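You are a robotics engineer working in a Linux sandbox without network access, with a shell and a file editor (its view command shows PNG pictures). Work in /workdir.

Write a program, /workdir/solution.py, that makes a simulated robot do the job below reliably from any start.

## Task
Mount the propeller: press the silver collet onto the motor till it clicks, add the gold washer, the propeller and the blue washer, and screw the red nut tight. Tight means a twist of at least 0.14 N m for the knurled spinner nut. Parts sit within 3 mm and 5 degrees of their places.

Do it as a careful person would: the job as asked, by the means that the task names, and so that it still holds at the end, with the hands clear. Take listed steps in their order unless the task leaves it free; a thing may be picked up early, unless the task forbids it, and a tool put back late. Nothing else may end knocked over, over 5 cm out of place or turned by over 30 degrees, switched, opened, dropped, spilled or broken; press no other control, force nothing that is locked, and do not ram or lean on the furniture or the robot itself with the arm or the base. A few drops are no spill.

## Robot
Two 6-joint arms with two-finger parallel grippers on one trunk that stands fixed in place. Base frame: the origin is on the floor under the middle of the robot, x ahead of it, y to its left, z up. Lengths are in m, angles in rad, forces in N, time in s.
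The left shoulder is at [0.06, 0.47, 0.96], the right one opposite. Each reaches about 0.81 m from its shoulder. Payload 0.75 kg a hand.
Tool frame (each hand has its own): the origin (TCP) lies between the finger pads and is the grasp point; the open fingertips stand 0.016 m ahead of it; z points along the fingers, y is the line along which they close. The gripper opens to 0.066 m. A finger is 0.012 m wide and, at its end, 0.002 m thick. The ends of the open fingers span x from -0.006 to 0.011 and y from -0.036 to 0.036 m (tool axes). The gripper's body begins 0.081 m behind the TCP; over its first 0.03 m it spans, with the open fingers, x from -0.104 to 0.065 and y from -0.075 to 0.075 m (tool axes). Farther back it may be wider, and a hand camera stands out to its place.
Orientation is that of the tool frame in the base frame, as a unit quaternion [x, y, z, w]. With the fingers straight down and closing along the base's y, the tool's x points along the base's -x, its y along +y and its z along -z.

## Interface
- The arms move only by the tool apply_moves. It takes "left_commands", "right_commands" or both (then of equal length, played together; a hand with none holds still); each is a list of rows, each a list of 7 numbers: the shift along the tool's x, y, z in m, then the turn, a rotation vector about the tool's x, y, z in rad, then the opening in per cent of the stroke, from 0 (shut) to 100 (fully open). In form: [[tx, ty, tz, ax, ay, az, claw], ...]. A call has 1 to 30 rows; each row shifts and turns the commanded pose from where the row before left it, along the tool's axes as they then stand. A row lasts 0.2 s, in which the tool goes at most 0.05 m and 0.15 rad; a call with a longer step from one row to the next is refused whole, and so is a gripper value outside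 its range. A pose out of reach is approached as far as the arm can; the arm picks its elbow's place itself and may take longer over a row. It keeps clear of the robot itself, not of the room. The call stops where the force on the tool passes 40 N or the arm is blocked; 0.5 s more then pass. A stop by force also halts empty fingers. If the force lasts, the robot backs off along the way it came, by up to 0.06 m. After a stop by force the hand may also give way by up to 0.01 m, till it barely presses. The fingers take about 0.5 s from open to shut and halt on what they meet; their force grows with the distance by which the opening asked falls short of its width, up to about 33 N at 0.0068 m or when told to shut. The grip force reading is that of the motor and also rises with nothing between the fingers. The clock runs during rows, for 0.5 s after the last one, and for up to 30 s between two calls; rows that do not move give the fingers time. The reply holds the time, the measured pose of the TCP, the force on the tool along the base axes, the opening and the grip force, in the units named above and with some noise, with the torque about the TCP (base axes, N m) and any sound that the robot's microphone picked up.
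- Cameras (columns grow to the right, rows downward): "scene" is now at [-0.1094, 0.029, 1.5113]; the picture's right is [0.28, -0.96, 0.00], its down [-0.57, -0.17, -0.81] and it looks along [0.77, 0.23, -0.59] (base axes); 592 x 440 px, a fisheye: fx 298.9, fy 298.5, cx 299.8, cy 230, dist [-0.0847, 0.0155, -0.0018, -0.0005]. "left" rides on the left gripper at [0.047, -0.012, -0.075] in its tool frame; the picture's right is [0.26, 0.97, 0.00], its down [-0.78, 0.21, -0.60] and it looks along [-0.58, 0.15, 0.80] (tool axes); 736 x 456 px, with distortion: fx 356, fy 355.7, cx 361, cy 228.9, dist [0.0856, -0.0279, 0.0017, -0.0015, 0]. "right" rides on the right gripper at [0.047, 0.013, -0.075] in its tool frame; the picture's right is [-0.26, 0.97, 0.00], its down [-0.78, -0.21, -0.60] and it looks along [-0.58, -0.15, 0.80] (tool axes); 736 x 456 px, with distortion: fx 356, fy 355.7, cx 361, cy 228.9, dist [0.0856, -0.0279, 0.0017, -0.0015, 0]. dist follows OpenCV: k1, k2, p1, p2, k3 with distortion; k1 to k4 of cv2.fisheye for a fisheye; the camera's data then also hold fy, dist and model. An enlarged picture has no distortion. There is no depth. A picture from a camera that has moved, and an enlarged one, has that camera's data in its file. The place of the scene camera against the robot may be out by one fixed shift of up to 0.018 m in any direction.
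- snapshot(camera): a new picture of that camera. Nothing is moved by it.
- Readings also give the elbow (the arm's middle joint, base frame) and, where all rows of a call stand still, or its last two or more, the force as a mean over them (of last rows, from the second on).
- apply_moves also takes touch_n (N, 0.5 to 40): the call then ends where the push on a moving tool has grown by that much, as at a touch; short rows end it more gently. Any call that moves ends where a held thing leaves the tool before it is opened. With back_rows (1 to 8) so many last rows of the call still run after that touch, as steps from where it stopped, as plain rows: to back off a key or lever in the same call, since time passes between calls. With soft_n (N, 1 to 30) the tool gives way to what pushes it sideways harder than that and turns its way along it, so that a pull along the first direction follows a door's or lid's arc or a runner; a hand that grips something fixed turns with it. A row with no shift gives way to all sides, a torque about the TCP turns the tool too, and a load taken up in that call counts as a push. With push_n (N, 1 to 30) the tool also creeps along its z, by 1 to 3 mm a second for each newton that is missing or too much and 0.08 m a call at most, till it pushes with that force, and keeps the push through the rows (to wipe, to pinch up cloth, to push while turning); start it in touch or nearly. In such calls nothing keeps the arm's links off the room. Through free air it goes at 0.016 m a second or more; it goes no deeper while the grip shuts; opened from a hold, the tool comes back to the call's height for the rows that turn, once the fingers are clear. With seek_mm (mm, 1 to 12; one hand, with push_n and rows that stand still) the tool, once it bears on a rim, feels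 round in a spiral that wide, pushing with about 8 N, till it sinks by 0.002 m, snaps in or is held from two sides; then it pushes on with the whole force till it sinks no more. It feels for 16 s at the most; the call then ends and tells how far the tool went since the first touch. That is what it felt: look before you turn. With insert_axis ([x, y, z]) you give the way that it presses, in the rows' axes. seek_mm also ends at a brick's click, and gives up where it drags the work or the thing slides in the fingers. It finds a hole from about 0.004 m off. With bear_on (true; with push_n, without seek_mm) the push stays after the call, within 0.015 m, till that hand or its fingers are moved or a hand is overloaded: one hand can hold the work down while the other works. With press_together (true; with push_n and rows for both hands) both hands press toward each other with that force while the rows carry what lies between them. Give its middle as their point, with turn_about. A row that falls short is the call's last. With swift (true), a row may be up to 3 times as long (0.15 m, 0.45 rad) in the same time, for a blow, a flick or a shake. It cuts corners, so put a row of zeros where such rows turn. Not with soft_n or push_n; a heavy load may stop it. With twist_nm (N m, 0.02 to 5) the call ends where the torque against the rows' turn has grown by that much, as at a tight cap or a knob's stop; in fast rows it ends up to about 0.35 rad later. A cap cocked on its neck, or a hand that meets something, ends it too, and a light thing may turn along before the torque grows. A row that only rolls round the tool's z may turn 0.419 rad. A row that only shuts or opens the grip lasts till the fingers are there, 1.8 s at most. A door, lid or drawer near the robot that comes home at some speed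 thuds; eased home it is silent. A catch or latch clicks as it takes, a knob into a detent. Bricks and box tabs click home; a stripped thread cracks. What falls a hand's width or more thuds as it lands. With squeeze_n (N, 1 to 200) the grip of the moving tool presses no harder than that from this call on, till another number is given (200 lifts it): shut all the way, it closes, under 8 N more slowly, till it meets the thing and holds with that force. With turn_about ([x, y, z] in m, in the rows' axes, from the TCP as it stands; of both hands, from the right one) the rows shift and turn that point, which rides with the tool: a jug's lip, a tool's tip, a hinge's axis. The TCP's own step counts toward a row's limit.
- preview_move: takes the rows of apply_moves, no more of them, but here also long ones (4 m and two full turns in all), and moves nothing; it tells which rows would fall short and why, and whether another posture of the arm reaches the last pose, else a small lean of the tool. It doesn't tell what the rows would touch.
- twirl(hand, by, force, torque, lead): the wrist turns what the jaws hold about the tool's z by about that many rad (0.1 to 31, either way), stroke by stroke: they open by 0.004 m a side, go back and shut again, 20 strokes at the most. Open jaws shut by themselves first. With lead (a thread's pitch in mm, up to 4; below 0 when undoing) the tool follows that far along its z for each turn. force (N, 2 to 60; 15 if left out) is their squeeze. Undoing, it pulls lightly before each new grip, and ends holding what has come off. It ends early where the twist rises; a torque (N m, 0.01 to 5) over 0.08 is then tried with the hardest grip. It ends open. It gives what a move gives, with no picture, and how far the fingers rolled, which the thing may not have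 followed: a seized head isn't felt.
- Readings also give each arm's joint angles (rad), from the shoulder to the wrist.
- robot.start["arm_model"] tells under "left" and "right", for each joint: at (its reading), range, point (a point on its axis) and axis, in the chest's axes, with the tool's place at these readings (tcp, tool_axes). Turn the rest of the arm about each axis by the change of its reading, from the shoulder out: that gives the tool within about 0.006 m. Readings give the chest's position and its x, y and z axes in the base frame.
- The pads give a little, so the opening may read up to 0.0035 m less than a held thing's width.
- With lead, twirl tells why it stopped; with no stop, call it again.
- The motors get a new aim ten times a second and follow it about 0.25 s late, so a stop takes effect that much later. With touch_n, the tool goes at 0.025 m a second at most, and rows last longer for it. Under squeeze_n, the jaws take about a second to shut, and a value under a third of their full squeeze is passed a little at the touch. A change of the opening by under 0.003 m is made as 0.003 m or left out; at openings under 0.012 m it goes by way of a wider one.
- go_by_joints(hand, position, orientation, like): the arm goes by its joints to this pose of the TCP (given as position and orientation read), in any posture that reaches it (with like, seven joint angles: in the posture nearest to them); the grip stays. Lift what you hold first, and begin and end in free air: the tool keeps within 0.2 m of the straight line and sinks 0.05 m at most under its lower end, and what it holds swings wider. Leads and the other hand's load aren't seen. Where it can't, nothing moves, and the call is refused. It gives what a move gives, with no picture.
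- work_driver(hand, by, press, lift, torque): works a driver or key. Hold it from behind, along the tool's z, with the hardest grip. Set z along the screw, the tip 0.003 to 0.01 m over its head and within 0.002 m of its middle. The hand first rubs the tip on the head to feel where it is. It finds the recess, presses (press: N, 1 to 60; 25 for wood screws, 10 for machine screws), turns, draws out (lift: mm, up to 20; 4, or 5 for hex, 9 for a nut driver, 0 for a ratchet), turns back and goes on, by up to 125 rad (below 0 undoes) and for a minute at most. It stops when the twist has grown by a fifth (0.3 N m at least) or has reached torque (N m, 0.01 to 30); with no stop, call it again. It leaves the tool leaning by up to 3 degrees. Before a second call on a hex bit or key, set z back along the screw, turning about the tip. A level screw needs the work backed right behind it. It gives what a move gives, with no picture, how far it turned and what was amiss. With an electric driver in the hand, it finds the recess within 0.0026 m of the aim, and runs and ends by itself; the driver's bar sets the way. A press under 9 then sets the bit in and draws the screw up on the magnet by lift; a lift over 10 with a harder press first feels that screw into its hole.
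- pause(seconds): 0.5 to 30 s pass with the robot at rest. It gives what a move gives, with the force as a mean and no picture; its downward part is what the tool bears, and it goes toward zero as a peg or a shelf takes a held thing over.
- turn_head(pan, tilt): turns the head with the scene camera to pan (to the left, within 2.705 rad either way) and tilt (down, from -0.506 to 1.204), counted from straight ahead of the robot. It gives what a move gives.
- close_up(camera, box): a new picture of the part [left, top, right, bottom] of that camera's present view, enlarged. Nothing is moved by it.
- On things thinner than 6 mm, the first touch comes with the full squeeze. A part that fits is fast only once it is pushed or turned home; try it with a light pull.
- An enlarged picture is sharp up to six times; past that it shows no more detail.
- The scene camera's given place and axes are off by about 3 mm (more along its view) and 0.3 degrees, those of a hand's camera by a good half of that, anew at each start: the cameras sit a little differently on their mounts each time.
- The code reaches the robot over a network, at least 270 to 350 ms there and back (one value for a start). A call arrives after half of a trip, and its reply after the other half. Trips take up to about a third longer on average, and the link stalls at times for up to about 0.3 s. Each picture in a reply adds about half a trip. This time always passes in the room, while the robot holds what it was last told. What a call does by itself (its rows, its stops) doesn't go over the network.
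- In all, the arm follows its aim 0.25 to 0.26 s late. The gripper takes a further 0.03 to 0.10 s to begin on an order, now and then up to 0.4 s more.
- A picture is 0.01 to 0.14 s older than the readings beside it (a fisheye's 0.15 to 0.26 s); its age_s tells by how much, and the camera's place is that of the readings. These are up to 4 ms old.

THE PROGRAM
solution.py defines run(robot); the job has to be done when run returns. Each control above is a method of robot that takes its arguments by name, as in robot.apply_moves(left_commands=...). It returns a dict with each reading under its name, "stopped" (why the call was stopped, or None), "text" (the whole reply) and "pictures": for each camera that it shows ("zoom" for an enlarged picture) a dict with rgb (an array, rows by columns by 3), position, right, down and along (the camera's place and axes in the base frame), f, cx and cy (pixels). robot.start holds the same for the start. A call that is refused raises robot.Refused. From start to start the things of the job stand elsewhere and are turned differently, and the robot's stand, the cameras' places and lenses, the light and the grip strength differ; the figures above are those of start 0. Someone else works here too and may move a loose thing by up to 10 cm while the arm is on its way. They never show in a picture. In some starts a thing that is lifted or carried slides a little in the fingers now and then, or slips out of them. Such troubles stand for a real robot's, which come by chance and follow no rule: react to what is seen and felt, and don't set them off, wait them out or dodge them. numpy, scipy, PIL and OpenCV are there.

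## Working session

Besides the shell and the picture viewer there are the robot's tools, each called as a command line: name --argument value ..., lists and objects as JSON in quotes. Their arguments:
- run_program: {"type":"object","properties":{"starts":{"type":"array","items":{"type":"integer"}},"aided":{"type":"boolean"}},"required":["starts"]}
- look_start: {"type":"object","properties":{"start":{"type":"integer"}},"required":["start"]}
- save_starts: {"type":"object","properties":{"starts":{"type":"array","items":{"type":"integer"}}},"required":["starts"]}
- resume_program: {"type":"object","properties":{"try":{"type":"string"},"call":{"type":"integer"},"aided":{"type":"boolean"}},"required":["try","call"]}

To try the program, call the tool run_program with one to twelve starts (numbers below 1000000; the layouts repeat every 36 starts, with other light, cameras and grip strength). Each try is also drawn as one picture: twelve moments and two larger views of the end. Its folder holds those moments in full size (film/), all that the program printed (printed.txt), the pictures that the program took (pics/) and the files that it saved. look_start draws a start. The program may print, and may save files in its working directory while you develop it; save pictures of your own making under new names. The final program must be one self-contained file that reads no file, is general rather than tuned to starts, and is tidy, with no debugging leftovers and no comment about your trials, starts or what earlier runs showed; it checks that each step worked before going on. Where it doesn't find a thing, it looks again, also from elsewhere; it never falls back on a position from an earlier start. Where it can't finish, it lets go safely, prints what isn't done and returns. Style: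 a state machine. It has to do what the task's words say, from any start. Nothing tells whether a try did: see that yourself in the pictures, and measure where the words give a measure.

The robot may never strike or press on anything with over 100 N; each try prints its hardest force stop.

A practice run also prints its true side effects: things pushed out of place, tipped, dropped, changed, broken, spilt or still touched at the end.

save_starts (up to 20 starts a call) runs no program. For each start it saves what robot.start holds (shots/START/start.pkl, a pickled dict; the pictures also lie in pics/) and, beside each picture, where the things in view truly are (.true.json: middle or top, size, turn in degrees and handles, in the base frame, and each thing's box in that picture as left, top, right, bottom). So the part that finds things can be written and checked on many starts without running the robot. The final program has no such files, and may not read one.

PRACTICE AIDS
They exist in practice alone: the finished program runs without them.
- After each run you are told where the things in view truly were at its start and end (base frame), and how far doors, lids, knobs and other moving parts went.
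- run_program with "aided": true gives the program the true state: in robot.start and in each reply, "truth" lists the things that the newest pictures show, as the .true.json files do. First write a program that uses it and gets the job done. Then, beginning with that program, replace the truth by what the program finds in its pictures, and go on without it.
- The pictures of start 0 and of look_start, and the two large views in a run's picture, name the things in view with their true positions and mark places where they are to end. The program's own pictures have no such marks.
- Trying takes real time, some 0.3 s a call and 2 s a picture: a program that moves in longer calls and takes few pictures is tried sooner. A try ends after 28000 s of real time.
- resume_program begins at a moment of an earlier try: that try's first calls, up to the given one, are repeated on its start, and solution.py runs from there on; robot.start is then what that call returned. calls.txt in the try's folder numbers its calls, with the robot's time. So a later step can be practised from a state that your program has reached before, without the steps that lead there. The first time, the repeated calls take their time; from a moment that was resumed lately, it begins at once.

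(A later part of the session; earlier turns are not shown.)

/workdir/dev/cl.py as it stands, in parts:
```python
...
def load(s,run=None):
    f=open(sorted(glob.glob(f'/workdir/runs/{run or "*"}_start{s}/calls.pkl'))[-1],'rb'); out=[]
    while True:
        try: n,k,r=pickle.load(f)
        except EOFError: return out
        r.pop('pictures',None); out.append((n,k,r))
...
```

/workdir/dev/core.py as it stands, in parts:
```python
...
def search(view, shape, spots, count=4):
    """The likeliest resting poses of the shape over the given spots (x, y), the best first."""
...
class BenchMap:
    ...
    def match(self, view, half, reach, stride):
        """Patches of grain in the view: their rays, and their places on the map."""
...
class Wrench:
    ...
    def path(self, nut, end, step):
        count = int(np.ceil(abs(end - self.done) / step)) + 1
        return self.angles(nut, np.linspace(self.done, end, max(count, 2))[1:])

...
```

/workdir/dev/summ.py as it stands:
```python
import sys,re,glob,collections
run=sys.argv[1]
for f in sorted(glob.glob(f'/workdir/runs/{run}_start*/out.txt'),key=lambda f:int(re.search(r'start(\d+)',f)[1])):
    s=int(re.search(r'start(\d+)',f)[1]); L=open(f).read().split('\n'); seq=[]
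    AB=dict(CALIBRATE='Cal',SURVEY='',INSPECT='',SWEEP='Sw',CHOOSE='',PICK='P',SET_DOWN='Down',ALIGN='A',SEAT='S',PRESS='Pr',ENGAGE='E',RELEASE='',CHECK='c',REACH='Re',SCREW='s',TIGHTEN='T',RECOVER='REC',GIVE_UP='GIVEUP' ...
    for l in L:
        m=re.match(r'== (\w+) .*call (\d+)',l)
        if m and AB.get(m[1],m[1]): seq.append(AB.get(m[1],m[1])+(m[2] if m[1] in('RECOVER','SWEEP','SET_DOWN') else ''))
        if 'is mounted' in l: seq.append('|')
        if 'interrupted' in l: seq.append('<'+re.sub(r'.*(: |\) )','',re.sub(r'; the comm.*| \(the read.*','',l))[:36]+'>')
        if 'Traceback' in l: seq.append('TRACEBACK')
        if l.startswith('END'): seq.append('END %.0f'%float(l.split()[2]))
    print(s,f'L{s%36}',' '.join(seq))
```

run_program --starts '[180,181,182,183,184,185,186,187,188,189,190,191]' --aided true

```text
start 180: the program ran to its end; ended at 1473 s after 588 calls; force stops 0; side effects: none; picture: runs/020_start180/film.png
truly, at the start (base frame, m): drive washer middle [0.502, 0.175, 0.867], turned 157.0 degrees; propeller middle [0.403, 0.21, 0.866], turned -94.0 degrees; prop washer middle [0.416, -0.101, 0.881], turned -70.0 degrees; collet middle [0.454, 0.23, 0.866], turned 167.0 degrees; knurled spinner nut middle [0.458, -0.183, 0.875], turned -91.0 degrees; peg block middle [0.432, -0.067, 0.872], turned -70.0 degrees
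truly, at the end (base frame, m): drive washer middle [0.505, 0.055, 0.974], turned 156.0 degrees; propeller middle [0.504, 0.055, 0.987], turned 105.0 degrees; prop washer middle [0.505, 0.055, 0.995], turned -120.0 degrees; collet middle [0.505, 0.055, 0.986], turned 66.0 degrees; knurled spinner nut middle [0.505, 0.055, 1.017], turned -98.0 degrees
truly, parts that move: multimeter dial turns from -50 (shut) to 50 (open) degrees: -50 at the start, -50 to -50 on the way, -50 at the end

start 181: the program ran to its end; ended at 1161 s after 429 calls; force stops 0; side effects: none; picture: runs/020_start181/film.png
truly, at the start (base frame, m): drive washer middle [0.416, 0.204, 0.869], turned 25.0 degrees; propeller middle [0.433, 0.305, 0.867], turned 71.0 degrees; prop washer middle [0.418, -0.031, 0.881], turned -107.0 degrees; collet middle [0.491, -0.128, 0.866], turned -92.0 degrees; knurled spinner nut middle [0.372, -0.036, 0.875], turned -50.0 degrees; peg block middle [0.452, -0.012, 0.872], turned -107.0 degrees; multimeter lead middle [0.665, 0.197, 0.868]
truly, at the end (base frame, m): drive washer middle [0.505, 0.105, 0.974], turned -27.0 degrees; propeller middle [0.505, 0.105, 0.987], turned 111.0 degrees; prop washer middle [0.505, 0.105, 0.995], turned -175.0 degrees; knurled spinner nut middle [0.505, 0.105, 1.017], turned -89.0 degrees
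truly, parts that move: multimeter dial turns from -50 (shut) to 50 (open) degrees: -50 at the start, -50 to -50 on the way, -50 at the end

start 182: the program ran to its end; ended at 925 s after 343 calls; force stops 0; side effects: none; picture: runs/020_start182/film.png
truly, at the start (base frame, m): drive washer middle [0.445, 0.16, 0.867], turned 84.0 degrees; propeller middle [0.277, 0.221, 0.866], turned -100.0 degrees; prop washer middle [0.316, -0.198, 0.881], turned -110.0 degrees; collet middle [0.275, 0.024, 0.866], turned -131.0 degrees; knurled spinner nut middle [0.261, -0.223, 0.875], turned -122.0 degrees; peg block middle [0.351, -0.182, 0.872], turned -110.0 degrees; multimeter lead middle [0.565, 0.098, 0.868]; spare wing rib middle [0.55, 0.255, 0.862], turned -87.0 degrees; flight battery middle [0.59, -0.05, 0.876], turned -86.0 degrees; multimeter plug middle [0.623, 0.04, 0.864], turned 21.0 degrees
truly, at the end (base frame, m): drive washer middle [0.405, 0.005, 0.974], turned 74.0 degrees; propeller middle [0.405, 0.005, 0.987], turned -79.0 degrees; prop washer middle [0.405, 0.005, 0.995], turned 42.0 degrees; knurled spinner nut middle [0.405, 0.005, 1.017], turned -61.0 degrees; black battery lead middle [0.598, -0.534, 0.871]; red battery lead middle [0.601, -0.527, 0.871]; flight controller middle [0.613, -0.538, 0.869], turned 46.0 degrees; flight battery middle [0.566, -0.388, 0.876], turned -90.0 degrees; yellow data tail middle [0.635, -0.564, 0.895]; teal data tail middle [0.635, -0.566, 0.893]
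truly, parts that move: multimeter dial turns from -50 (shut) to 50 (open) degrees: -50 at the start, -50 to -50 on the way, -50 at the end

start 183: the program ran to its end; ended at 1260 s after 492 calls; force stops 8, the hardest at 54 N; side effects: none; picture: runs/020_start183/film.png
truly, at the start (base frame, m): drive washer middle [0.358, 0.158, 0.867], turned 143.0 degrees; propeller middle [0.319, 0.333, 0.866], turned -104.0 degrees; prop washer middle [0.344, 0.016, 0.881], turned -90.0 degrees; collet middle [0.392, 0.375, 0.866], turned -174.0 degrees; knurled spinner nut middle [0.415, 0.097, 0.885], turned 51.0 degrees; peg block middle [0.371, 0.043, 0.872], turned -90.0 degrees; multimeter lead middle [0.615, 0.248, 0.868]; spare wing rib middle [0.6, 0.405, 0.862], turned -87.0 degrees
truly, at the end (base frame, m): drive washer middle [0.455, 0.155, 0.974], turned 117.0 degrees; propeller middle [0.455, 0.155, 0.987], turned -85.0 degrees; prop washer middle [0.455, 0.156, 0.995], turned -175.0 degrees; knurled spinner nut middle [0.455, 0.155, 1.017], turned 157.0 degrees
truly, parts that move: multimeter dial turns from -50 (shut) to 50 (open) degrees: -50 at the start, -50 to -50 on the way, -50 at the end

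start 184: the program ran to its end; ended at 1040 s after 350 calls; force stops 0; side effects: prop washer on the floor; prop nut is still touched; picture: runs/020_start184/film.png
truly, at the start (base frame, m): drive washer middle [0.279, 0.209, 0.867], turned -53.0 degrees; propeller middle [0.327, 0.288, 0.866], turned -83.0 degrees; prop washer middle [0.435, -0.053, 0.881], turned -115.0 degrees; collet middle [0.384, -0.07, 0.866], turned 173.0 degrees; knurled spinner nut middle [0.399, 0.153, 0.883], turned 62.0 degrees; multimeter lead middle [0.565, 0.198, 0.868]; black battery lead middle [0.598, -0.434, 0.871]; spare wing rib middle [0.55, 0.355, 0.862], turned -87.0 degrees; red battery lead middle [0.601, -0.427, 0.871]; peg block middle [0.471, -0.04, 0.872], turned -115.0 degrees; flight controller middle [0.613, -0.438, 0.869], turned 46.0 degrees; yellow data tail middle [0.635, -0.464, 0.895]; teal data tail middle [0.635, -0.466, 0.893]; lilac data tail middle [0.637, -0.463, 0.891]; flight battery middle [0.566, -0.288, 0.876], turned -90.0 degrees; black heat-shrink middle [0.653, -0.499, 0.904], turned -90.0 degrees
truly, at the end (base frame, m): propeller middle [0.405, 0.105, 0.987], turned -120.0 degrees; knurled spinner nut middle [0.139, -0.038, 0.846], turned 64.0 degrees; transmitter switch middle [0.579, -0.795, 0.905], turned to -12.0 degrees (shut -12.0, open 12.0); spare wing rib middle [0.55, 0.355, 0.862], turned -87.0 degrees; black battery lead middle [0.598, -0.434, 0.871]
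truly, parts that move: multimeter dial turns from -50 (shut) to 50 (open) degrees: -50 at the start, -50 to -50 on the way, -50 at the end; transmitter switch turns from -12 (shut) to 12 (open) degrees: -12 at the start, -12 to -12 on the way, -12 at the end; tweezers prong turns from 0 (shut) to 5 (open) degrees: -0 at the start, -0 to -0 on the way, -0 at the end

start 185: the program ran to its end; ended at 2138 s after 800 calls; force stops 0; side effects: none; picture: runs/020_start185/film.png
truly, at the start (base frame, m): drive washer middle [0.361, 0.184, 0.872], turned 44.0 degrees; propeller middle [0.343, 0.163, 0.866], turned -110.0 degrees; prop washer middle [0.333, -0.103, 0.881], turned -97.0 degrees; collet middle [0.33, -0.208, 0.866], turned -93.0 degrees; knurled spinner nut middle [0.463, -0.102, 0.875], turned -19.0 degrees; peg block middle [0.363, -0.08, 0.872], turned -97.0 degrees; multimeter lead middle [0.565, 0.148, 0.868]; flight battery middle [0.59, 0.0, 0.876], turned -86.0 degrees; spare wing rib middle [0.55, 0.305, 0.862], turned -87.0 degrees; multimeter plug middle [0.623, 0.09, 0.864], turned 21.0 degrees
truly, at the end (base frame, m): drive washer middle [0.405, 0.055, 0.974], turned -80.0 degrees; propeller middle [0.405, 0.055, 0.987], turned 8.0 degrees; prop washer middle [0.405, 0.055, 0.995], turned -135.0 degrees; knurled spinner nut middle [0.405, 0.055, 1.017], turned 147.0 degrees; black battery lead middle [0.598, -0.484, 0.871]; red battery lead middle [0.601, -0.477, 0.871]
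truly, parts that move: multimeter dial turns from -50 (shut) to 50 (open) degrees: -50 at the start, -50 to -50 on the way, -50 at the end

start 186: the program ran to its end; ended at 1074 s after 390 calls; force stops 0; side effects: none; picture: runs/020_start186/film.png
truly, at the start (base frame, m): drive washer middle [0.476, 0.217, 0.872], turned -59.0 degrees; propeller middle [0.455, 0.369, 0.866], turned -63.0 degrees; prop washer middle [0.507, -0.007, 0.881], turned -76.0 degrees; collet middle [0.381, 0.047, 0.866], turned -160.0 degrees; knurled spinner nut middle [0.483, -0.072, 0.875], turned 1.0 degrees; peg block middle [0.526, 0.026, 0.872], turned -76.0 degrees; multimeter lead middle [0.665, 0.248, 0.868]
truly, at the end (base frame, m): drive washer middle [0.505, 0.155, 0.974], turned 3.0 degrees; propeller middle [0.505, 0.155, 0.987], turned 4.0 degrees; prop washer middle [0.506, 0.155, 0.995], turned -123.0 degrees; knurled spinner nut middle [0.505, 0.155, 1.017], turned -135.0 degrees
truly, parts that move: multimeter dial turns from -50 (shut) to 50 (open) degrees: -50 at the start, -50 to -50 on the way, -50 at the end; master switch turns from -12 (shut) to 12 (open) degrees: -12 at the start, -12 to -12 on the way, -12 at the end

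start 187: the program ran to its end; ended at 1483 s after 533 calls; force stops 10, the hardest at 53 N; side effects: none; picture: runs/020_start187/film.png
truly, at the start (base frame, m): drive washer middle [0.342, 0.263, 0.867], turned -16.0 degrees; propeller middle [0.424, 0.309, 0.866], turned -102.0 degrees; prop washer middle [0.401, 0.011, 0.881], turned -115.0 degrees; collet middle [0.426, 0.218, 0.869], turned 99.0 degrees; knurled spinner nut middle [0.396, 0.175, 0.874], turned 68.0 degrees; peg block middle [0.437, 0.024, 0.872], turned -115.0 degrees
truly, at the end (base frame, m): drive washer middle [0.455, 0.155, 0.974], turned -80.0 degrees; propeller middle [0.455, 0.155, 0.987], turned -58.0 degrees; prop washer middle [0.455, 0.155, 0.995], turned -175.0 degrees; knurled spinner nut middle [0.455, 0.155, 1.017], turned 101.0 degrees
truly, parts that move: multimeter dial turns from -50 (shut) to 50 (open) degrees: -50 at the start, -50 to -50 on the way, -50 at the end; tweezers prong turns from 0 (shut) to 5 (open) degrees: -0 at the start, -0 to -0 on the way, -0 at the end; master switch turns from -12 (shut) to 12 (open) degrees: -12 at the start, -12 to -12 on the way, -12 at the end

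start 188: the program ran to its end; ended at 1224 s after 456 calls; force stops 0; side effects: none; picture: runs/020_start188/film.png
truly, at the start (base frame, m): drive washer middle [0.368, -0.26, 0.867], turned 72.0 degrees; propeller middle [0.349, 0.184, 0.866], turned -131.0 degrees; prop washer middle [0.293, -0.162, 0.881], turned -90.0 degrees; collet middle [0.398, -0.137, 0.866], turned -85.0 degrees; knurled spinner nut middle [0.245, -0.047, 0.875], turned 154.0 degrees; peg block middle [0.32, -0.135, 0.872], turned -90.0 degrees; multimeter lead middle [0.515, 0.098, 0.868]; flight battery middle [0.54, -0.05, 0.876], turned -86.0 degrees; flight battery middle [0.516, -0.388, 0.876], turned -90.0 degrees; multimeter plug middle [0.573, 0.04, 0.864], turned 21.0 degrees; spare wing rib middle [0.5, 0.255, 0.862], turned -87.0 degrees; long black supply lead middle [0.554, -0.38, 0.863]; long red supply lead middle [0.556, -0.385, 0.863]; flight battery middle [0.615, -0.05, 0.876], turned -90.0 degrees; multimeter dial middle [0.646, 0.12, 0.902], turned to -50.0 degrees (shut -50.0, open 50.0)
truly, at the end (base frame, m): drive washer middle [0.355, 0.005, 0.974], turned 68.0 degrees; propeller middle [0.355, 0.005, 0.987], turned 137.0 degrees; prop washer middle [0.355, 0.005, 0.995], turned -142.0 degrees; knurled spinner nut middle [0.355, 0.005, 1.017], turned 119.0 degrees; black battery lead middle [0.548, -0.534, 0.871]; red battery lead middle [0.551, -0.527, 0.871]; flight controller middle [0.563, -0.538, 0.869], turned 46.0 degrees; yellow data tail middle [0.585, -0.564, 0.895]; teal data tail middle [0.585, -0.566, 0.893]; lilac data tail middle [0.587, -0.563, 0.891]; flight battery middle [0.516, -0.388, 0.876], turned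 -90.0 degrees; black heat-shrink middle [0.603, -0.599, 0.904], turned -90.0 degrees; blue tape wrap middle [0.569, -0.639, 0.863], turned -166.0 degrees; receiver plug middle [0.579, -0.584, 0.868], turned 46.0 degrees; red supply lead middle [0.596, -0.635, 0.88]; black supply lead middle [0.599, -0.638, 0.88]
truly, parts that move: multimeter dial turns from -50 (shut) to 50 (open) degrees: -50 at the start, -50 to -50 on the way, -50 at the end; voltage knob turns from -150 (shut) to 150 (open) degrees: -150 at the start, -150 to -150 on the way, -150 at the end; master switch turns from -12 (shut) to 12 (open) degrees: -12 at the start, -12 to -12 on the way, -12 at the end

start 189: the program ran to its end; ended at 1100 s after 418 calls; force stops 0; side effects: none; picture: runs/020_start189/film.png
truly, at the start (base frame, m): drive washer middle [0.482, -0.177, 0.867], turned -104.0 degrees; propeller middle [0.382, 0.189, 0.866], turned 91.0 degrees; prop washer middle [0.338, -0.207, 0.881], turned -80.0 degrees; collet middle [0.449, 0.073, 0.87], turned 65.0 degrees; knurled spinner nut middle [0.278, -0.053, 0.875], turned -81.0 degrees; peg block middle [0.36, -0.176, 0.872], turned -80.0 degrees; multimeter lead middle [0.565, 0.098, 0.868]; flight battery middle [0.59, -0.05, 0.876], turned -86.0 degrees; flight battery middle [0.566, -0.388, 0.876], turned -90.0 degrees; spare wing rib middle [0.55, 0.255, 0.862], turned -87.0 degrees; battery plug middle [0.566, -0.424, 0.894], turned -90.0 degrees; multimeter plug middle [0.623, 0.04, 0.864], turned 21.0 degrees; long black supply lead middle [0.604, -0.38, 0.863]
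truly, at the end (base frame, m): drive washer middle [0.405, 0.005, 0.974], turned -91.0 degrees; propeller middle [0.405, 0.005, 0.987], turned 100.0 degrees; prop washer middle [0.405, 0.005, 0.995], turned -152.0 degrees; knurled spinner nut middle [0.405, 0.005, 1.017], turned -58.0 degrees; black battery lead middle [0.598, -0.534, 0.871]; red battery lead middle [0.601, -0.527, 0.871]; flight controller middle [0.613, -0.538, 0.869], turned 46.0 degrees; flight battery middle [0.566, -0.388, 0.876], turned -90.0 degrees; yellow data tail middle [0.635, -0.564, 0.895]; teal data tail middle [0.635, -0.566, 0.893]; lilac data tail middle [0.637, -0.563, 0.891]
truly, parts that move: multimeter dial turns from -50 (shut) to 50 (open) degrees: -50 at the start, -50 to -50 on the way, -50 at the end

start 190: the program ran to its end; ended at 1160 s after 417 calls; force stops 0; side effects: none; picture: runs/020_start190/film.png
truly, at the start (base frame, m): drive washer middle [0.506, -0.02, 0.867], turned 52.0 degrees; propeller middle [0.393, 0.361, 0.866], turned -117.0 degrees; prop washer middle [0.393, 0.088, 0.881], turned -90.0 degrees; knurled spinner nut middle [0.312, 0.176, 0.875], turned -170.0 degrees; peg block middle [0.42, 0.115, 0.872], turned -90.0 degrees; multimeter lead middle [0.615, 0.348, 0.868]; transmitter switch middle [0.629, -0.645, 0.905], turned to -12.0 degrees (shut -12.0, open 12.0)
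truly, at the end (base frame, m): drive washer middle [0.455, 0.255, 0.974], turned -34.0 degrees; propeller middle [0.455, 0.254, 0.987], turned -60.0 degrees; prop washer middle [0.455, 0.254, 0.995], turned -170.0 degrees; collet middle [0.455, 0.255, 0.986], turned 122.0 degrees; knurled spinner nut middle [0.455, 0.255, 1.017], turned 128.0 degrees; spare wing rib middle [0.6, 0.505, 0.862], turned -87.0 degrees; transmitter switch middle [0.629, -0.645, 0.905], turned to -12.0 degrees (shut -12.0, open 12.0)
truly, parts that move: transmitter switch turns from -12 (shut) to 12 (open) degrees: -12 at the start, -12 to -12 on the way, -12 at the end; multimeter dial turns from -50 (shut) to 50 (open) degrees: -50 at the start, -50 to -50 on the way, -50 at the end; tweezers prong turns from 0 (shut) to 5 (open) degrees: -0 at the start, -0 to -0 on the way, -0 at the end

start 191: the program ran to its end; ended at 1209 s after 461 calls; force stops 0; side effects: none; picture: runs/020_start191/film.png
truly, at the start (base frame, m): drive washer middle [0.537, -0.166, 0.867], turned -55.0 degrees; propeller middle [0.428, 0.091, 0.866], turned 153.0 degrees; prop washer middle [0.381, -0.231, 0.881], turned -94.0 degrees; collet middle [0.395, -0.158, 0.875], turned 38.0 degrees; knurled spinner nut middle [0.358, -0.053, 0.874], turned 46.0 degrees; peg block middle [0.41, -0.206, 0.872], turned -94.0 degrees; multimeter lead middle [0.615, 0.047, 0.868]; flight battery middle [0.64, -0.1, 0.876], turned -86.0 degrees; spare wing rib middle [0.6, 0.205, 0.862], turned -87.0 degrees
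truly, at the end (base frame, m): drive washer middle [0.455, -0.045, 0.974], turned -18.0 degrees; propeller middle [0.455, -0.045, 0.987], turned 131.0 degrees; prop washer middle [0.455, -0.045, 0.995], turned 45.0 degrees; collet middle [0.455, -0.045, 0.986], turned -146.0 degrees; knurled spinner nut middle [0.455, -0.045, 1.017], turned 122.0 degrees; battery plug middle [0.616, -0.474, 0.894], turned -90.0 degrees
truly, parts that move: multimeter dial turns from -50 (shut) to 50 (open) degrees: -50 at the start, -50 to -50 on the way, -50 at the end
```

```bash
cd /workdir; python3 dev/summ.py 020
```

```text
180 L0 Cal P A S Pr c | P A S c | P A S c | P A S c | P A S E c Re s s s T s T s T s T s T s T c | END 1472
181 L1 Cal P <the held thing left the tool> REC75 c P Down104 P A S Pr c | P A S c | P A S c | P A S c | P P A S E c Re s s s T c | END 1160
182 L2 Cal P A S Pr c | P A S c | P A S c | P A S c | P A S E c Re s s s T c | END 924
183 L3 Cal P A S Pr c | P A S c | P Down131 P A S c | P A S c | P A S E c Re s s s <the force on the tool passed its lim> REC303 c Re s <the held thing left the tool> REC317 c Re s <the held thing left the tool> REC331 c Re s <the force on the tool passed its lim> REC345 c Re s <the force on the tool passed its lim> REC359 c Re s <the force on the tool passed its lim> REC373 c Re s <the force on the tool passed its lim> REC388 c Re s <the held thing left the tool> REC403 c Re s <the force on the tool passed its lim> REC417 c Re s <the force on the tool passed its lim> REC433 c Re s <the held thing left the tool> REC447 c Re s <the force on the tool passed its lim> REC461 c Re s <the held thing left the tool> REC475 c Re GIVEUP END 1260
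184 L4 Cal P A S Pr c | P A S c | P Down120 <the held thing left the tool> REC122 c P A S c | P A S c c Sw256 Sw261 Sw266 Sw268 c Sw294 Sw296 Sw300 Sw303 c Sw334 Sw336 Sw341 GIVEUP END 1039
185 L5 Cal P A S Pr c | P A A S c | P A S c | P A S c | P P A S E c Re s s s T s T s T s T s T s T s T s T s T s T s T c | END 2138
186 L6 Cal P A A S Pr c | P A S c | P A S c | P A S c | P <the held thing left the tool> REC210 c P Down235 P A S E c Re s s s T c | END 1074
187 L7 Cal P Down62 P A S Pr c | P A S c | P Down159 P A S c | P A S c | P A S E c Re s s s <the held thing left the tool> REC342 c Re s <the force on the tool passed its lim> REC356 c Re s <the held thing left the tool> REC370 c Re s <the force on the tool passed its lim> REC384 c Re s <the force on the tool passed its lim> REC398 c Re s <the force on the tool passed its lim> REC419 c Re s <the force on the tool passed its lim> REC433 c Re s <the force on the tool passed its lim> REC447 c Re s <the held thing left the tool> REC461 c Re s <the force on the tool passed its lim> REC475 c Re s <the force on the tool passed its lim> REC490 c Re s <the force on the tool passed its lim> REC504 c Re s <the force on the tool passed its lim> REC518 c Re GIVEUP END 1483
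188 L8 Cal P A S Pr c | P A S c | P A S c | P A S c | P P P A S E c Re s s s T s T s T c | END 1224
189 L9 Cal P Down63 P A S Pr c | P A S c | P A S c | P A S c | P A S E c Re s s s T s T c | END 1100
190 L10 Cal P Down61 P A S Pr c | P A S c | P A S c | P A S c | P A S E c Re s s s <the held thing left the tool> REC300 c Re s <the held thing left the tool> REC314 c Re s <the held thing left the tool> REC327 c Re s <the held thing left the tool> REC340 c Re s <the held thing left the tool> REC353 c Re s <the held thing left the tool> REC366 c Re s T c | END 1160
191 L11 Cal P A S Pr c | P A S c | P Down123 P A S c | P A S c | P A S E c Re s s s T s T s T c | END 1208
```

```bash
cd /workdir; cat > dev/tt.sh <<'E'
awk '/^== REACH/{on=1} on' runs/$1_start$2/out.txt | grep 'turn \|wrench\|^== [RST]\|on_axis\|STOP\|PROBE' | sed 's/ cpu.*//; s/; the commanded.*//; s/stopped in //; s/  */ /g; s/\[ /[/g; s/ \]/]/g; s/on_axis red nut.*off seat/seen/; s/ red nut call/ /; s/Tq \[[^,]*,[^,]*, /Tz [/; s/T\[[0-9]* [-0-9]* /T[/; s/UNPLACED//; s/(.* hand): the//' | cut -c1-110
E
for s in 180 185; do echo "### $s"; bash dev/tt.sh 020 $s | awk '/wrench/{print} /PROBE/{print; print p} {p=$0} /TIGHTEN/{t++} t==1{print}' | head -24; done;  for s in 181 182 186 188 189 191; do echo "### $s"; bash dev/tt.sh 020 $s | awk '/wrench/{print} /PROBE/{print $0 " " p} {p=$0} /TIGHTEN/{t++} t==1{print}' | head -14 | cut -c1-150; done
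```

```text
### 180
 wrench left sweep 125 lean 40
 PROBE 0.07 None
 [262] turn 32/32 0.07 off [0.7 -0.9 -1.2] F [5.9 -8.7 1.3] Tz [0.11] w 28.6 T[161 t0 y-61.0]
 PROBE 0.1 None
 [266] turn 32/32 0.1 off [0.1 -0.8 1.4] F [4.1 -6.3 3.8] Tz [0.11] w 28.6 T[161 t0 y-93.0]
 PROBE 0.13 None
 [270] turn 32/32 0.13 off [0.2 -0.9 1.] F [4.4 -7.2 2.] Tz [0.13] w 28.6 T[161 t0 y-124.0]
== TIGHTEN  322 clock 856
 [324] STOP row 3  torque grew by the amount asked
 [324] turn 1/32 0.16 off [-0.2 -1.2 -1.] F [-4.5 8.4 -2.2] Tz [-0.35] w 28.6 T[158 t0 y-97.0]
 [329] turn 31/32 0.16 off [3.1 -1.4 1.] F [9.5 -11.5 2.2] Tz [0.36] w 28.8 T[157 t0 y-98.0]
 [333] turn 31/32 0.16 off [2.7 -1.2 0.5] F [11.9 -12.7 1.7] Tz [0.35] w 28.8 T[157 t0 y-98.0]
 [337] turn 31/32 0.16 off [2.3 -1.4 -0.2] F [8.6 -10.6 0.6] Tz [0.33] w 28.8 T[157 t0 y-98.0]
 [341] STOP row 7  torque grew by the amount asked
 [341] turn 10/32 0.16 off [-1.8 -1.2 0.2] F [-2.7 5.6 -1.6] Tz [-0.35] w 28.2 T[158 t0 y-97.0]
 [346] turn 31/32 0.16 off [2.8 -1.2 0.2] F [10.8 -12.9 2.4] Tz [0.35] w 28.8 T[157 t0 y-98.0]
 [350] STOP row 10  torque grew by the amount asked
 [350] turn 16/32 0.16 off [-0.4 -0.9 0.4] F [-0.7 3.7 -2.9] Tz [-0.03] w 28.6 T[158 t0 y-98.0]
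 seen [0.2 0. 0.9] T[157 t0 y-98.0] f025
== SCREW  356 clock 925
 [358] turn 125/125 off [2.2 0.8 -0.4] F [-6.4 4. 0.6] Tz [0.09] w 29.3 T[158 t0 y-98.0]
 [362] turn 125/125 off [1.2 -2.1 -0.8] F [-6.1 2.8 -0.2] Tz [0.13] w 29.3 T[158 t0 y-98.0]
 [366] turn 125/125 off [2. 1.9 -2.9] F [-6.9 4.9 0.7] Tz [0.12] w 29.3 T[158 t0 y-98.0]
 seen [0.1 -0. 1.1] T[157 t0 y-98.0] f026
### 185
 wrench left sweep 160 lean 20
 PROBE 0.07 None
 [262] turn 31/32 0.07 off [-1.6 1.3 0.2] F [1.5 -3.7 1.8] Tz [0.11] w 28.7 T[161 t0 y-154.0]
 PROBE 0.1 None
 [266] turn 31/32 0.1 off [-0.9 1.2 0.8] F [0.5 -3.1 2.5] Tz [0.09] w 29.0 T[161 t0 y174.0]
 PROBE 0.13 None
 [270] turn 32/32 0.13 off [-0. 1.5 0.2] F [2. -5.1 1.9] Tz [0.1] w 28.7 T[161 t0 y141.0]
== TIGHTEN  318 clock 901
 [320] turn 29/32 0.16 off [0.4 1.4 -2.] F [2.6 -6.3 3.] Tz [0.46] w 28.7 T[157 t0 y147.0]
 [324] turn 29/32 0.16 off [4.9 1.7 -0.2] F [5.9 -8.1 0.6] Tz [0.47] w 29.0 T[158 t0 y147.0]
 [328] turn 29/32 0.16 off [4.7 1.7 -0.2] F [5.6 -7.8 2.9] Tz [0.46] w 28.7 T[157 t0 y147.0]
 [332] turn 29/32 0.16 off [4.1 1.5 -0.3] F [5.8 -6.8 2.] Tz [0.47] w 28.7 T[157 t0 y147.0]
 [336] turn 29/32 0.16 off [3.8 1.6 -0.6] F [5.7 -7.9 2.4] Tz [0.46] w 28.7 T[157 t0 y147.0]
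 [340] turn 30/32 0.16 off [3.2 1.5 -1.1] F [5.2 -8. 2.3] Tz [0.43] w 28.7 T[157 t0 y147.0]
 [344] turn 29/32 0.16 off [2.2 1.5 0.7] F [3.3 -6.3 2.5] Tz [0.39] w 29.0 T[157 t0 y147.0]
 seen [-0.2 -0.1 2.] T[157 t0 y147.0] f027
== SCREW  349 clock 976
 [351] turn 160/160 off [-2. -1.5 -1.2] F [-6.7 4.7 -0.4] Tz [0.11] w 29.4 T[158 t0 y147.0]
 [355] turn 160/160 off [-3.3 -2.9 -0.5] F [-6.6 4.3 -0.5] Tz [0.16] w 29.0 T[157 t0 y147.0]
 [359] turn 159/160 off [-0.9 -0.1 -0.7] F [-7.7 7. -0.9] Tz [0.15] w 29.0 T[158 t0 y147.0]
 seen [-0.1 -0. 2.] T[157 t0 y147.0] f028
### 181
 wrench left sweep 135 lean 30
 PROBE 0.07 row 3  torque grew by the amount asked  [345] turn 1/32 0.07 off [-0.7 -1.2 0.1] F [-5. 7.4 -4.5] Tz [-0.08] w 28.8 T[162 t0 y-1.0]
 PROBE 0.1 row 3  torque grew by the amount asked  [350] turn 1/32 0.1 off [1.1 -0.2 -0.] F [-5.6 7.8 -3.] Tz [-0.1] w 28.8 T[162 t0 y-2.0]
 PROBE 0.13 None  [355] turn 32/32 0.13 off [1.6 -1.3 -1.5] F [8.2 -8.7 1.4] Tz [0.09] w 28.8 T[161 t0 y-34.0]
== TIGHTEN  407 clock 1114
 [409] STOP row 3  torque grew by the amount asked
 [409] turn 1/32 0.16 off [0.3 -1.2 -1.7] F [-5.3 7.8 -5.1] Tz [-0.21] w 28.8 T[158 t0 y-89.0]
 [414] turn 30/32 0.16 off [7.3 -1.2 0.7] F [12.7 -10.9 1.3] Tz [0.24] w 28.2 T[157 t0 y-89.0]
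 [418] STOP row 11  torque grew by the amount asked
 [418] turn 19/32 0.16 off [4.8 0.1 -0.9] F [-1.4 2.6 -5.5] Tz [0.14] w 28.5 T[158 t0 y-89.0]
 [423] STOP row 4  torque grew by the amount asked
 [423] turn 1/32 0.16 off [1.2 -0.4 0.8] F [-4.9 7.5 -4.1] Tz [-0.22] w 28.8 T[158 t0 y-89.0]
 seen [0.5 -0. 0.8] T[157 t0 y-89.0] f031
### 182
 wrench left sweep 120 lean 30
 PROBE 0.07 row 3  torque grew by the amount asked  [252] turn 1/32 0.07 off [-1.6 -0.6 -0.4] F [-2.9 6.1 -3.] Tz [-0.06] w 28.6 T[162 t0 y23.0]
 PROBE 0.1 None  [257] turn 32/32 0.1 off [0.3 0.2 -0.5] F [1.7 -3.9 2.6] Tz [0.06] w 28.4 T[161 t0 y-10.0]
 PROBE 0.13 None  [261] turn 32/32 0.13 off [0.4 -0.1 -0.6] F [0.1 -3.3 1.9] Tz [0.05] w 28.1 T[161 t0 y-42.0]
== TIGHTEN  317 clock 863
 [319] STOP row 3  torque grew by the amount asked
 [319] turn 1/32 0.16 off [0.5 -0.5 -1.4] F [-2.3 5.4 -2.5] Tz [-0.17] w 28.9 T[158 t0 y-59.0]
 [324] turn 31/32 0.16 off [1.4 -0.6 1.1] F [4.1 -8.3 3.2] Tz [0.29] w 28.9 T[157 t0 y-61.0]
 [328] turn 30/32 0.16 off [3.2 -1.2 -0.8] F [7.7 -12.3 0.5] Tz [0.46] w 28.9 T[157 t0 y-61.0]
 [332] STOP row 15  torque grew by the amount asked
 [332] turn 27/32 0.16 off [3.3 -0.9 -0.4] F [0.3 0.3 0.] Tz [0.13] w 28.6 T[158 t0 y-61.0]
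 [337] STOP row 15  torque grew by the amount asked
 [337] turn 28/32 0.16 off [1.9 -0.8 -1.2] F [-0.3 1.4 0.4] Tz [0.01] w 28.6 T[158 t0 y-61.0]
 seen [0.3 -0.1 1.3] T[157 t0 y-61.0] f024
### 186
 wrench left sweep 155 lean 20
 PROBE 0.07 None  [325] turn 32/32 0.07 off [1.4 -0.8 -1.1] F [8.3 -8.3 1.1] Tz [0.04] w 28.3 T[161 t0 y170.0]
 PROBE 0.1 None  [329] turn 32/32 0.1 off [1.3 -0.6 -0.2] F [3.8 -3.4 -1.9] Tz [0.0] w 28.8 T[161 t0 y139.0]
 PROBE 0.13 None  [333] turn 32/32 0.13 off [0.9 -0.9 -0.6] F [6.6 -5. 2.1] Tz [0.09] w 28.8 T[161 t0 y106.0]
== TIGHTEN  377 clock 1044
 [379] STOP row 3  torque grew by the amount asked
 [379] turn 1/32 0.16 off [1.8 -0.4 0.1] F [-2.5 4.1 -3.7] Tz [-0.1] w 28.3 T[158 t0 y-127.0]
 [384] STOP row 10  torque grew by the amount asked
 [384] turn 16/32 0.16 off [-3.2 -3.1 -0.4] F [-3.5 1.8 0.8] Tz [0.01] w 28.3 T[157 t0 y-135.0]
 seen [0.5 0.2 0.8] T[157 t0 y-135.0] f031
### 188
 wrench left sweep 145 lean 20
 PROBE 0.07 None  [294] turn 32/32 0.07 off [1. -1. -1.4] F [3.7 -7.6 2.5] Tz [0.06] w 28.8 T[161 t0 y100.0]
 PROBE 0.1 row 6  torque grew by the amount asked  [298] turn 8/32 0.1 off [1.2 -0.5 0.4] F [1.8 -3.3 1.5] Tz [0.08] w 29.0 T[161 t0 y91.0]
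 PROBE 0.13 None  [303] turn 32/32 0.13 off [-5.4 0.7 -2.8] F [-1.3 -1.3 2.6] Tz [0.11] w 27.9 T[161 t0 y58.0]
== TIGHTEN  351 clock 982
 [353] STOP row 6  torque grew by the amount asked
 [353] turn 6/32 0.16 off [0.2 -0.5 -2.4] F [-1.2 4.5 -6.] Tz [0.1] w 28.3 T[158 t0 y118.0]
 [358] turn 30/32 0.16 off [-0.4 -0.6 0.3] F [3.1 -6.6 1.7] Tz [0.37] w 28.8 T[157 t0 y118.0]
 [362] turn 30/32 0.16 off [0.4 -0.9 2.2] F [2.6 -8.4 3.5] Tz [0.4] w 29.0 T[157 t0 y118.0]
 [366] turn 30/32 0.16 off [0.1 -1.1 1.1] F [2.3 -5.8 2.6] Tz [0.38] w 29.0 T[157 t0 y118.0]
 [370] turn 30/32 0.16 off [2.8 -1.7 0.1] F [6.5 -11.9 1.6] Tz [0.33] w 28.1 T[157 t0 y118.0]
 [374] turn 30/32 0.16 off [3.3 -1.6 0.3] F [7.4 -12. 2.9] Tz [0.31] w 28.1 T[157 t0 y118.0]
 [378] STOP row 5  torque grew by the amount asked
 [378] turn 2/32 0.16 off [0.6 -0.9 0.2] F [-1.8 6.4 -3.1] Tz [-0.29] w 28.3 T[158 t0 y119.0]
### 189
 wrench left sweep 125 lean 30
 PROBE 0.07 None  [296] turn 32/32 0.07 off [0.5 -0.5 1.2] F [3.5 -6.7 1.8] Tz [0.08] w 28.8 T[161 t0 y-72.0]
 PROBE 0.1 None  [300] turn 32/32 0.1 off [0.9 -0.5 0.4] F [4.9 -8.5 3.1] Tz [0.12] w 28.8 T[161 t0 y-104.0]
 PROBE 0.13 None  [304] turn 32/32 0.13 off [-0.1 -0.3 0.1] F [2. -5.7 1.9] Tz [0.1] w 28.5 T[161 t0 y-135.0]
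== TIGHTEN  356 clock 959
 [358] turn 29/32 0.16 off [1.1 -0.8 -2.] F [5.3 -9.9 0.2] Tz [0.55] w 28.5 T[157 t0 y-59.0]
 [362] STOP row 15  torque grew by the amount asked
 [362] turn 28/32 0.16 off [2.2 -0.8 -0.1] F [0.4 2. -2.4] Tz [-0.09] w 28.5 T[158 t0 y-58.0]
 [367] turn 30/32 0.16 off [-2.1 0.2 -4.7] F [3. -7.1 0.2] Tz [0.44] w 28.5 T[157 t0 y-59.0]
 [371] STOP row 3  torque grew by the amount asked
 [371] turn 1/32 0.16 off [-1.3 -0.4 -3.1] F [-2.6 6.9 -3.1] Tz [-0.1] w 28.5 T[158 t0 y-58.0]
 [376] turn 29/32 0.16 off [0.3 -0.6 -1.5] F [6.5 -12.2 2.9] Tz [0.67] w 28.5 T[157 t0 y-59.0]
 [380] turn 29/32 0.16 off [1.1 -0.7 -0.8] F [6. -10.9 1.4] Tz [0.66] w 28.5 T[157 t0 y-59.0]
 [384] STOP row 3  torque grew by the amount asked
### 191
 wrench right sweep 125 lean 30
 PROBE 0.07 None  [286] turn 32/32 0.07 off [0.9 0.3 0.] F [6.4 6. 2.6] Tz [0.08] w 28.5 T[161 t0 y150.0]
 PROBE 0.1 None  [290] turn 32/32 0.1 off [0.6 -0.4 0.] F [4.9 3.2 2.8] Tz [0.07] w 28.8 T[161 t0 y118.0]
 PROBE 0.13 None  [294] turn 32/32 0.13 off [0.4 -0.3 0.3] F [6.4 5.2 2.7] Tz [0.08] w 28.8 T[161 t0 y87.0]
== TIGHTEN  346 clock 929
 [348] turn 31/32 0.16 off [0.6 -0.7 -2.1] F [6.1 4.9 1.1] Tz [0.14] w 28.5 T[157 t0 y122.0]
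 [352] STOP row 3  torque grew by the amount asked
 [352] turn 2/32 0.16 off [0.6 -0.9 -0.6] F [-6.3 -3.3 -2.6] Tz [-0.13] w 28.5 T[158 t0 y123.0]
 [357] turn 31/32 0.16 off [1.2 3.5 0.7] F [9.6 8.7 1.6] Tz [0.23] w 28.8 T[157 t0 y122.0]
 [361] turn 31/32 0.16 off [1.4 3.2 0.3] F [10.1 8.9 1.9] Tz [0.18] w 28.5 T[157 t0 y122.0]
 [365] turn 31/32 0.16 off [0.7 1.1 -1.] F [7.4 6.5 2.] Tz [0.19] w 28.8 T[157 t0 y122.0]
 [369] turn 31/32 0.16 off [0.6 -0.7 0.5] F [4.2 2.8 2.9] Tz [0.27] w 29.1 T[157 t0 y122.0]
 [373] turn 31/32 0.16 off [0.8 0.5 -1.7] F [8.2 5.9 1.7] Tz [0.16] w 28.5 T[157 t0 y122.0]
 seen [0.9 -0.1 0.7] T[157 t0 y122.0] f027
```

```bash
cd /workdir; cat > dev/t55.py <<'E'
import sys,re,glob; sys.path.insert(0,'dev')
import numpy as np,cl
from scipy.spatial.transform import Rotation as R
run=sys.argv[1]
for f in sorted(glob.glob(f'runs/{run}_start*/out.txt')):
    s=int(re.search(r'start(\d+)',f)[1]); C=cl.load(s,run); L=open(f).read().split('\n'); G={}; st=''; w=None
    for i,l in enumerate(L):
        if l.startswith('=='): st=l.split()[1]
        m=re.search(r'wrench (\w+) sweep (\d+) lean (\d+)',l)
        if m: w=m
        m=re.match(r' +\[(\d+)\] (turn (\d+)/(\d+)|back)',l)
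        if not m: continue
        r=C[int(m[1])][2]; side=w[1]
        if r.get('stopped'): continue
        A=R.from_quat(r[side+'_orientation']).as_matrix(); F=np.array(r[side+'_ft_force']); T=np.array(r[side+'_wrist_torque'])
        rr=-A@np.array([.003,0,.0105]); M=T[2]+np.cross(rr,F)[2]; t6=-T@A[:,2]
        kind='back' if m[2]=='back' else ('tight' if st=='TIGHTEN' else 'free') if m[4]=='32' else 'light'
        if kind=='back' and st!='TIGHTEN' : continue
        G.setdefault(kind,[]).append((M,t6))
    if not w: continue
    print(s,w[1],w[2],'lean',w[3])
    for k in('back','free','tight'):
        if k in G: a=np.array(G[k][:12])*100; print(f'   {k:5s} M',' '.join('%.0f'%x for x in a[:,0]),'  | t6',' '.join('%.0f'%x for x in a[:,1]))
    a=np.array(G['light'][:24])*100; print('   light M',' '.join('%.0f'%x for x in a[:,0]))
E
python3 dev/t55.py 020
```

```text
180 left 125 lean 40
   back  M -12 -13 -14 -11 -15 -15 -15 -18 -16 -15 -14 -12   | t6 -3 -0 -1 3 0 0 1 -3 -1 -1 -2 5
   free  M 14 13 16   | t6 8 -2 1
   tight M 40 39 36 39 31 39 39 41 36 39 41 39   | t6 13 13 11 17 11 14 12 16 12 13 14 16
   light M 17 18 18 16 19 13 21 16 16 -9 16 19 14 15 17 19 17 10 16 12 16 15 15 9
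181 left 135 lean 30
   back  M -9 -9 -9   | t6 -0 -1 -1
   free  M 10   | t6 3
   tight M 26   | t6 26
   light M 16 14 10 14 15 14 14 15 12 21 13 15 14 14 14 32 20 21
182 left 120 lean 30
   back  M -12 -12 -7 -9   | t6 -3 -1 -3 2
   free  M 7 6   | t6 1 0
   tight M 31 49   | t6 16 28
   light M 12 10 13 10 13 10 9 10 10 11 9 9 12 8 13 11 14 17 19 16
183 left 320 lean 0
   free  M 4 1 5   | t6 4 0 4
   light M 9 3 3 7 5 6
185 left 160 lean 20
   back  M 7 4 -7 -6 -10 -8 -1 -8 -8 -3 -6 -9   | t6 4 -1 -2 0 -4 -2 3 -2 -6 -2 1 -5
   free  M 11 9 11   | t6 8 6 2
   tight M 47 48 47 48 47 44 40 44 38 45 41 37   | t6 33 34 34 36 33 31 29 32 24 31 26 21
   light M 8 7 6 8 6 11 8 12 11 7 7 9 7 13 11 6 11 16 15 20 13 19 18 13
186 left 155 lean 20
   back  M -4   | t6 1
   free  M 5 0 10   | t6 2 -0 5
   light M 9 10 10 11 11 8 13 4 11 4 12 10 6 17 19 2
187 left 315 lean 0
   free  M 4 9   | t6 3 7
   light M 6 6 10 3 5 5 18 12
188 left 145 lean 20
   back  M -9 -4 -10 -6 -5 -7 -5 -4 -4 -5 -6 -8   | t6 -4 1 -5 0 0 -1 -1 1 1 -0 -3 -4
   free  M 7 11   | t6 -6 6
   tight M 37 41 38 34 32 42 38 40 29 37 37   | t6 31 34 30 25 23 30 27 30 25 25 24
   light M -0 9 2 12 12 10 6 10 9 9 2 11 10 19 14 11 7 14 12 17 18
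189 left 125 lean 30
   back  M -9 -10 -11 -7 -9 -8 -9 -7   | t6 -1 -0 -1 2 -0 0 2 1
   free  M 9 14 11   | t6 10 8 1
   tight M 57 46 70 68   | t6 37 38 45 47
   light M 14 13 12 13 18 8 5 14 12 9 13 16 12 12 16 19 20 22 23 19 23 23
190 left 320 lean 0
   back  M -2 -2 -0 -1 -1   | t6 -1 -1 0 -0 -1
   free  M 3 6 3   | t6 3 6 2
   tight M 46 39 42 41   | t6 44 38 42 40
   light M 5 6 4 4 6 3 -1
191 right 125 lean 30
   back  M -8 -6 -7 3 -10 -8 -6 -9 -9 7 -5 -10   | t6 0 2 3 0 -1 -0 4 -1 -0 -1 3 -0
   free  M 10 8 10   | t6 4 0 -2
   tight M 16 25 21 21 28 18 27 29 20 25 30 29   | t6 11 13 14 12 13 10 19 14 12 14 21 19
   light M 9 11 9 11 9 8 12 7 15 10 13 12 9 12 10 10 18 21 19 14 26 18 23 21
```

```bash
cd /workdir; for s in 183 190; do bash dev/tt.sh 020 $s | awk '/== SCREW/{t++} t>=3 || /wrench/' | head -22; done
```

```text
 wrench left sweep 320 lean 0
== SCREW  300 clock 778
 [303] STOP row 19  force on the tool passed its limit at 40 N (the readings are from after the stop)
 [303] turn 307/320 off [19.2 -2.6 2.6] F [2.3 -3. -0.6] Tz [0.02] w 20.4 T[158 t0 y165.0]
== RECOVER  303 clock 794
 seen [0.5 0.1 0.8] T[158 t0 y165.0] f027
== REACH  309 clock 809
 seen [0.7 0.2 1.2] T[158 t0 y165.0] f028
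 wrench left sweep 320 lean 0
== SCREW  315 clock 821
 [317] STOP row 26  held thing left the tool
 [317] turn 153/320 off [23.2 -8. 1.8] F [2.7 -2.3 -6.3] Tz [0.08] w 5.2 T[158 t0 y160.0]
== RECOVER  317 clock 832
 seen [0.4 0.1 0.8] T[158 t0 y160.0] f029
== REACH  323 clock 844
 seen [0.5 -0. 1.] T[158 t0 y160.0] f030
 wrench left sweep 320 lean 0
== SCREW  329 clock 856
 [331] STOP row 26  held thing left the tool
 [331] turn 155/320 off [22.2 -9.3 5.1] F [-5.6 2.2 -1.2] Tz [0.03] w 0.0 T[158 t0 y159.0]
== RECOVER  331 clock 866
 seen [0.4 0.1 0.8] T[158 t0 y159.0] f031
 wrench left sweep 320 lean 0
== SCREW  297 clock 846
 [300] STOP row 4  held thing left the tool
 [300] turn 222/320 off [-1.6 -23.4 4.8] F [-0.5 0. -0.8] Tz [0.01] w 0.0 T[157 t0 y128.0]
== RECOVER  300 clock 859
 seen [0.4 0.4 1.1] T[157 t0 y128.0] f026
== REACH  305 clock 870
 seen [0.5 0.1 1.1] T[157 t0 y128.0] f027
 wrench left sweep 320 lean 0
== SCREW  312 clock 883
 [314] STOP row 27  held thing left the tool
 [314] turn 160/320 off [21.8 -8.6 2.3] F [4.2 -3.1 -4.1] Tz [0.01] w 1.7 T[158 t0 y128.0]
== RECOVER  314 clock 895
 seen [0.4 0.4 1.2] T[157 t0 y128.0] f028
== REACH  319 clock 906
 seen [0.4 -0.1 1.1] T[157 t0 y128.0] f029
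 wrench left sweep 320 lean 0
== SCREW  325 clock 918
 [327] STOP row 26  held thing left the tool
 [327] turn 160/320 off [22.4 -6.7 1.5] F [3.6 -3.3 -2.] Tz [0.08] w 7.8 T[158 t0 y128.0]
== RECOVER  327 clock 930
 seen [0.4 0.4 1.2] T[157 t0 y128.0] f030
```

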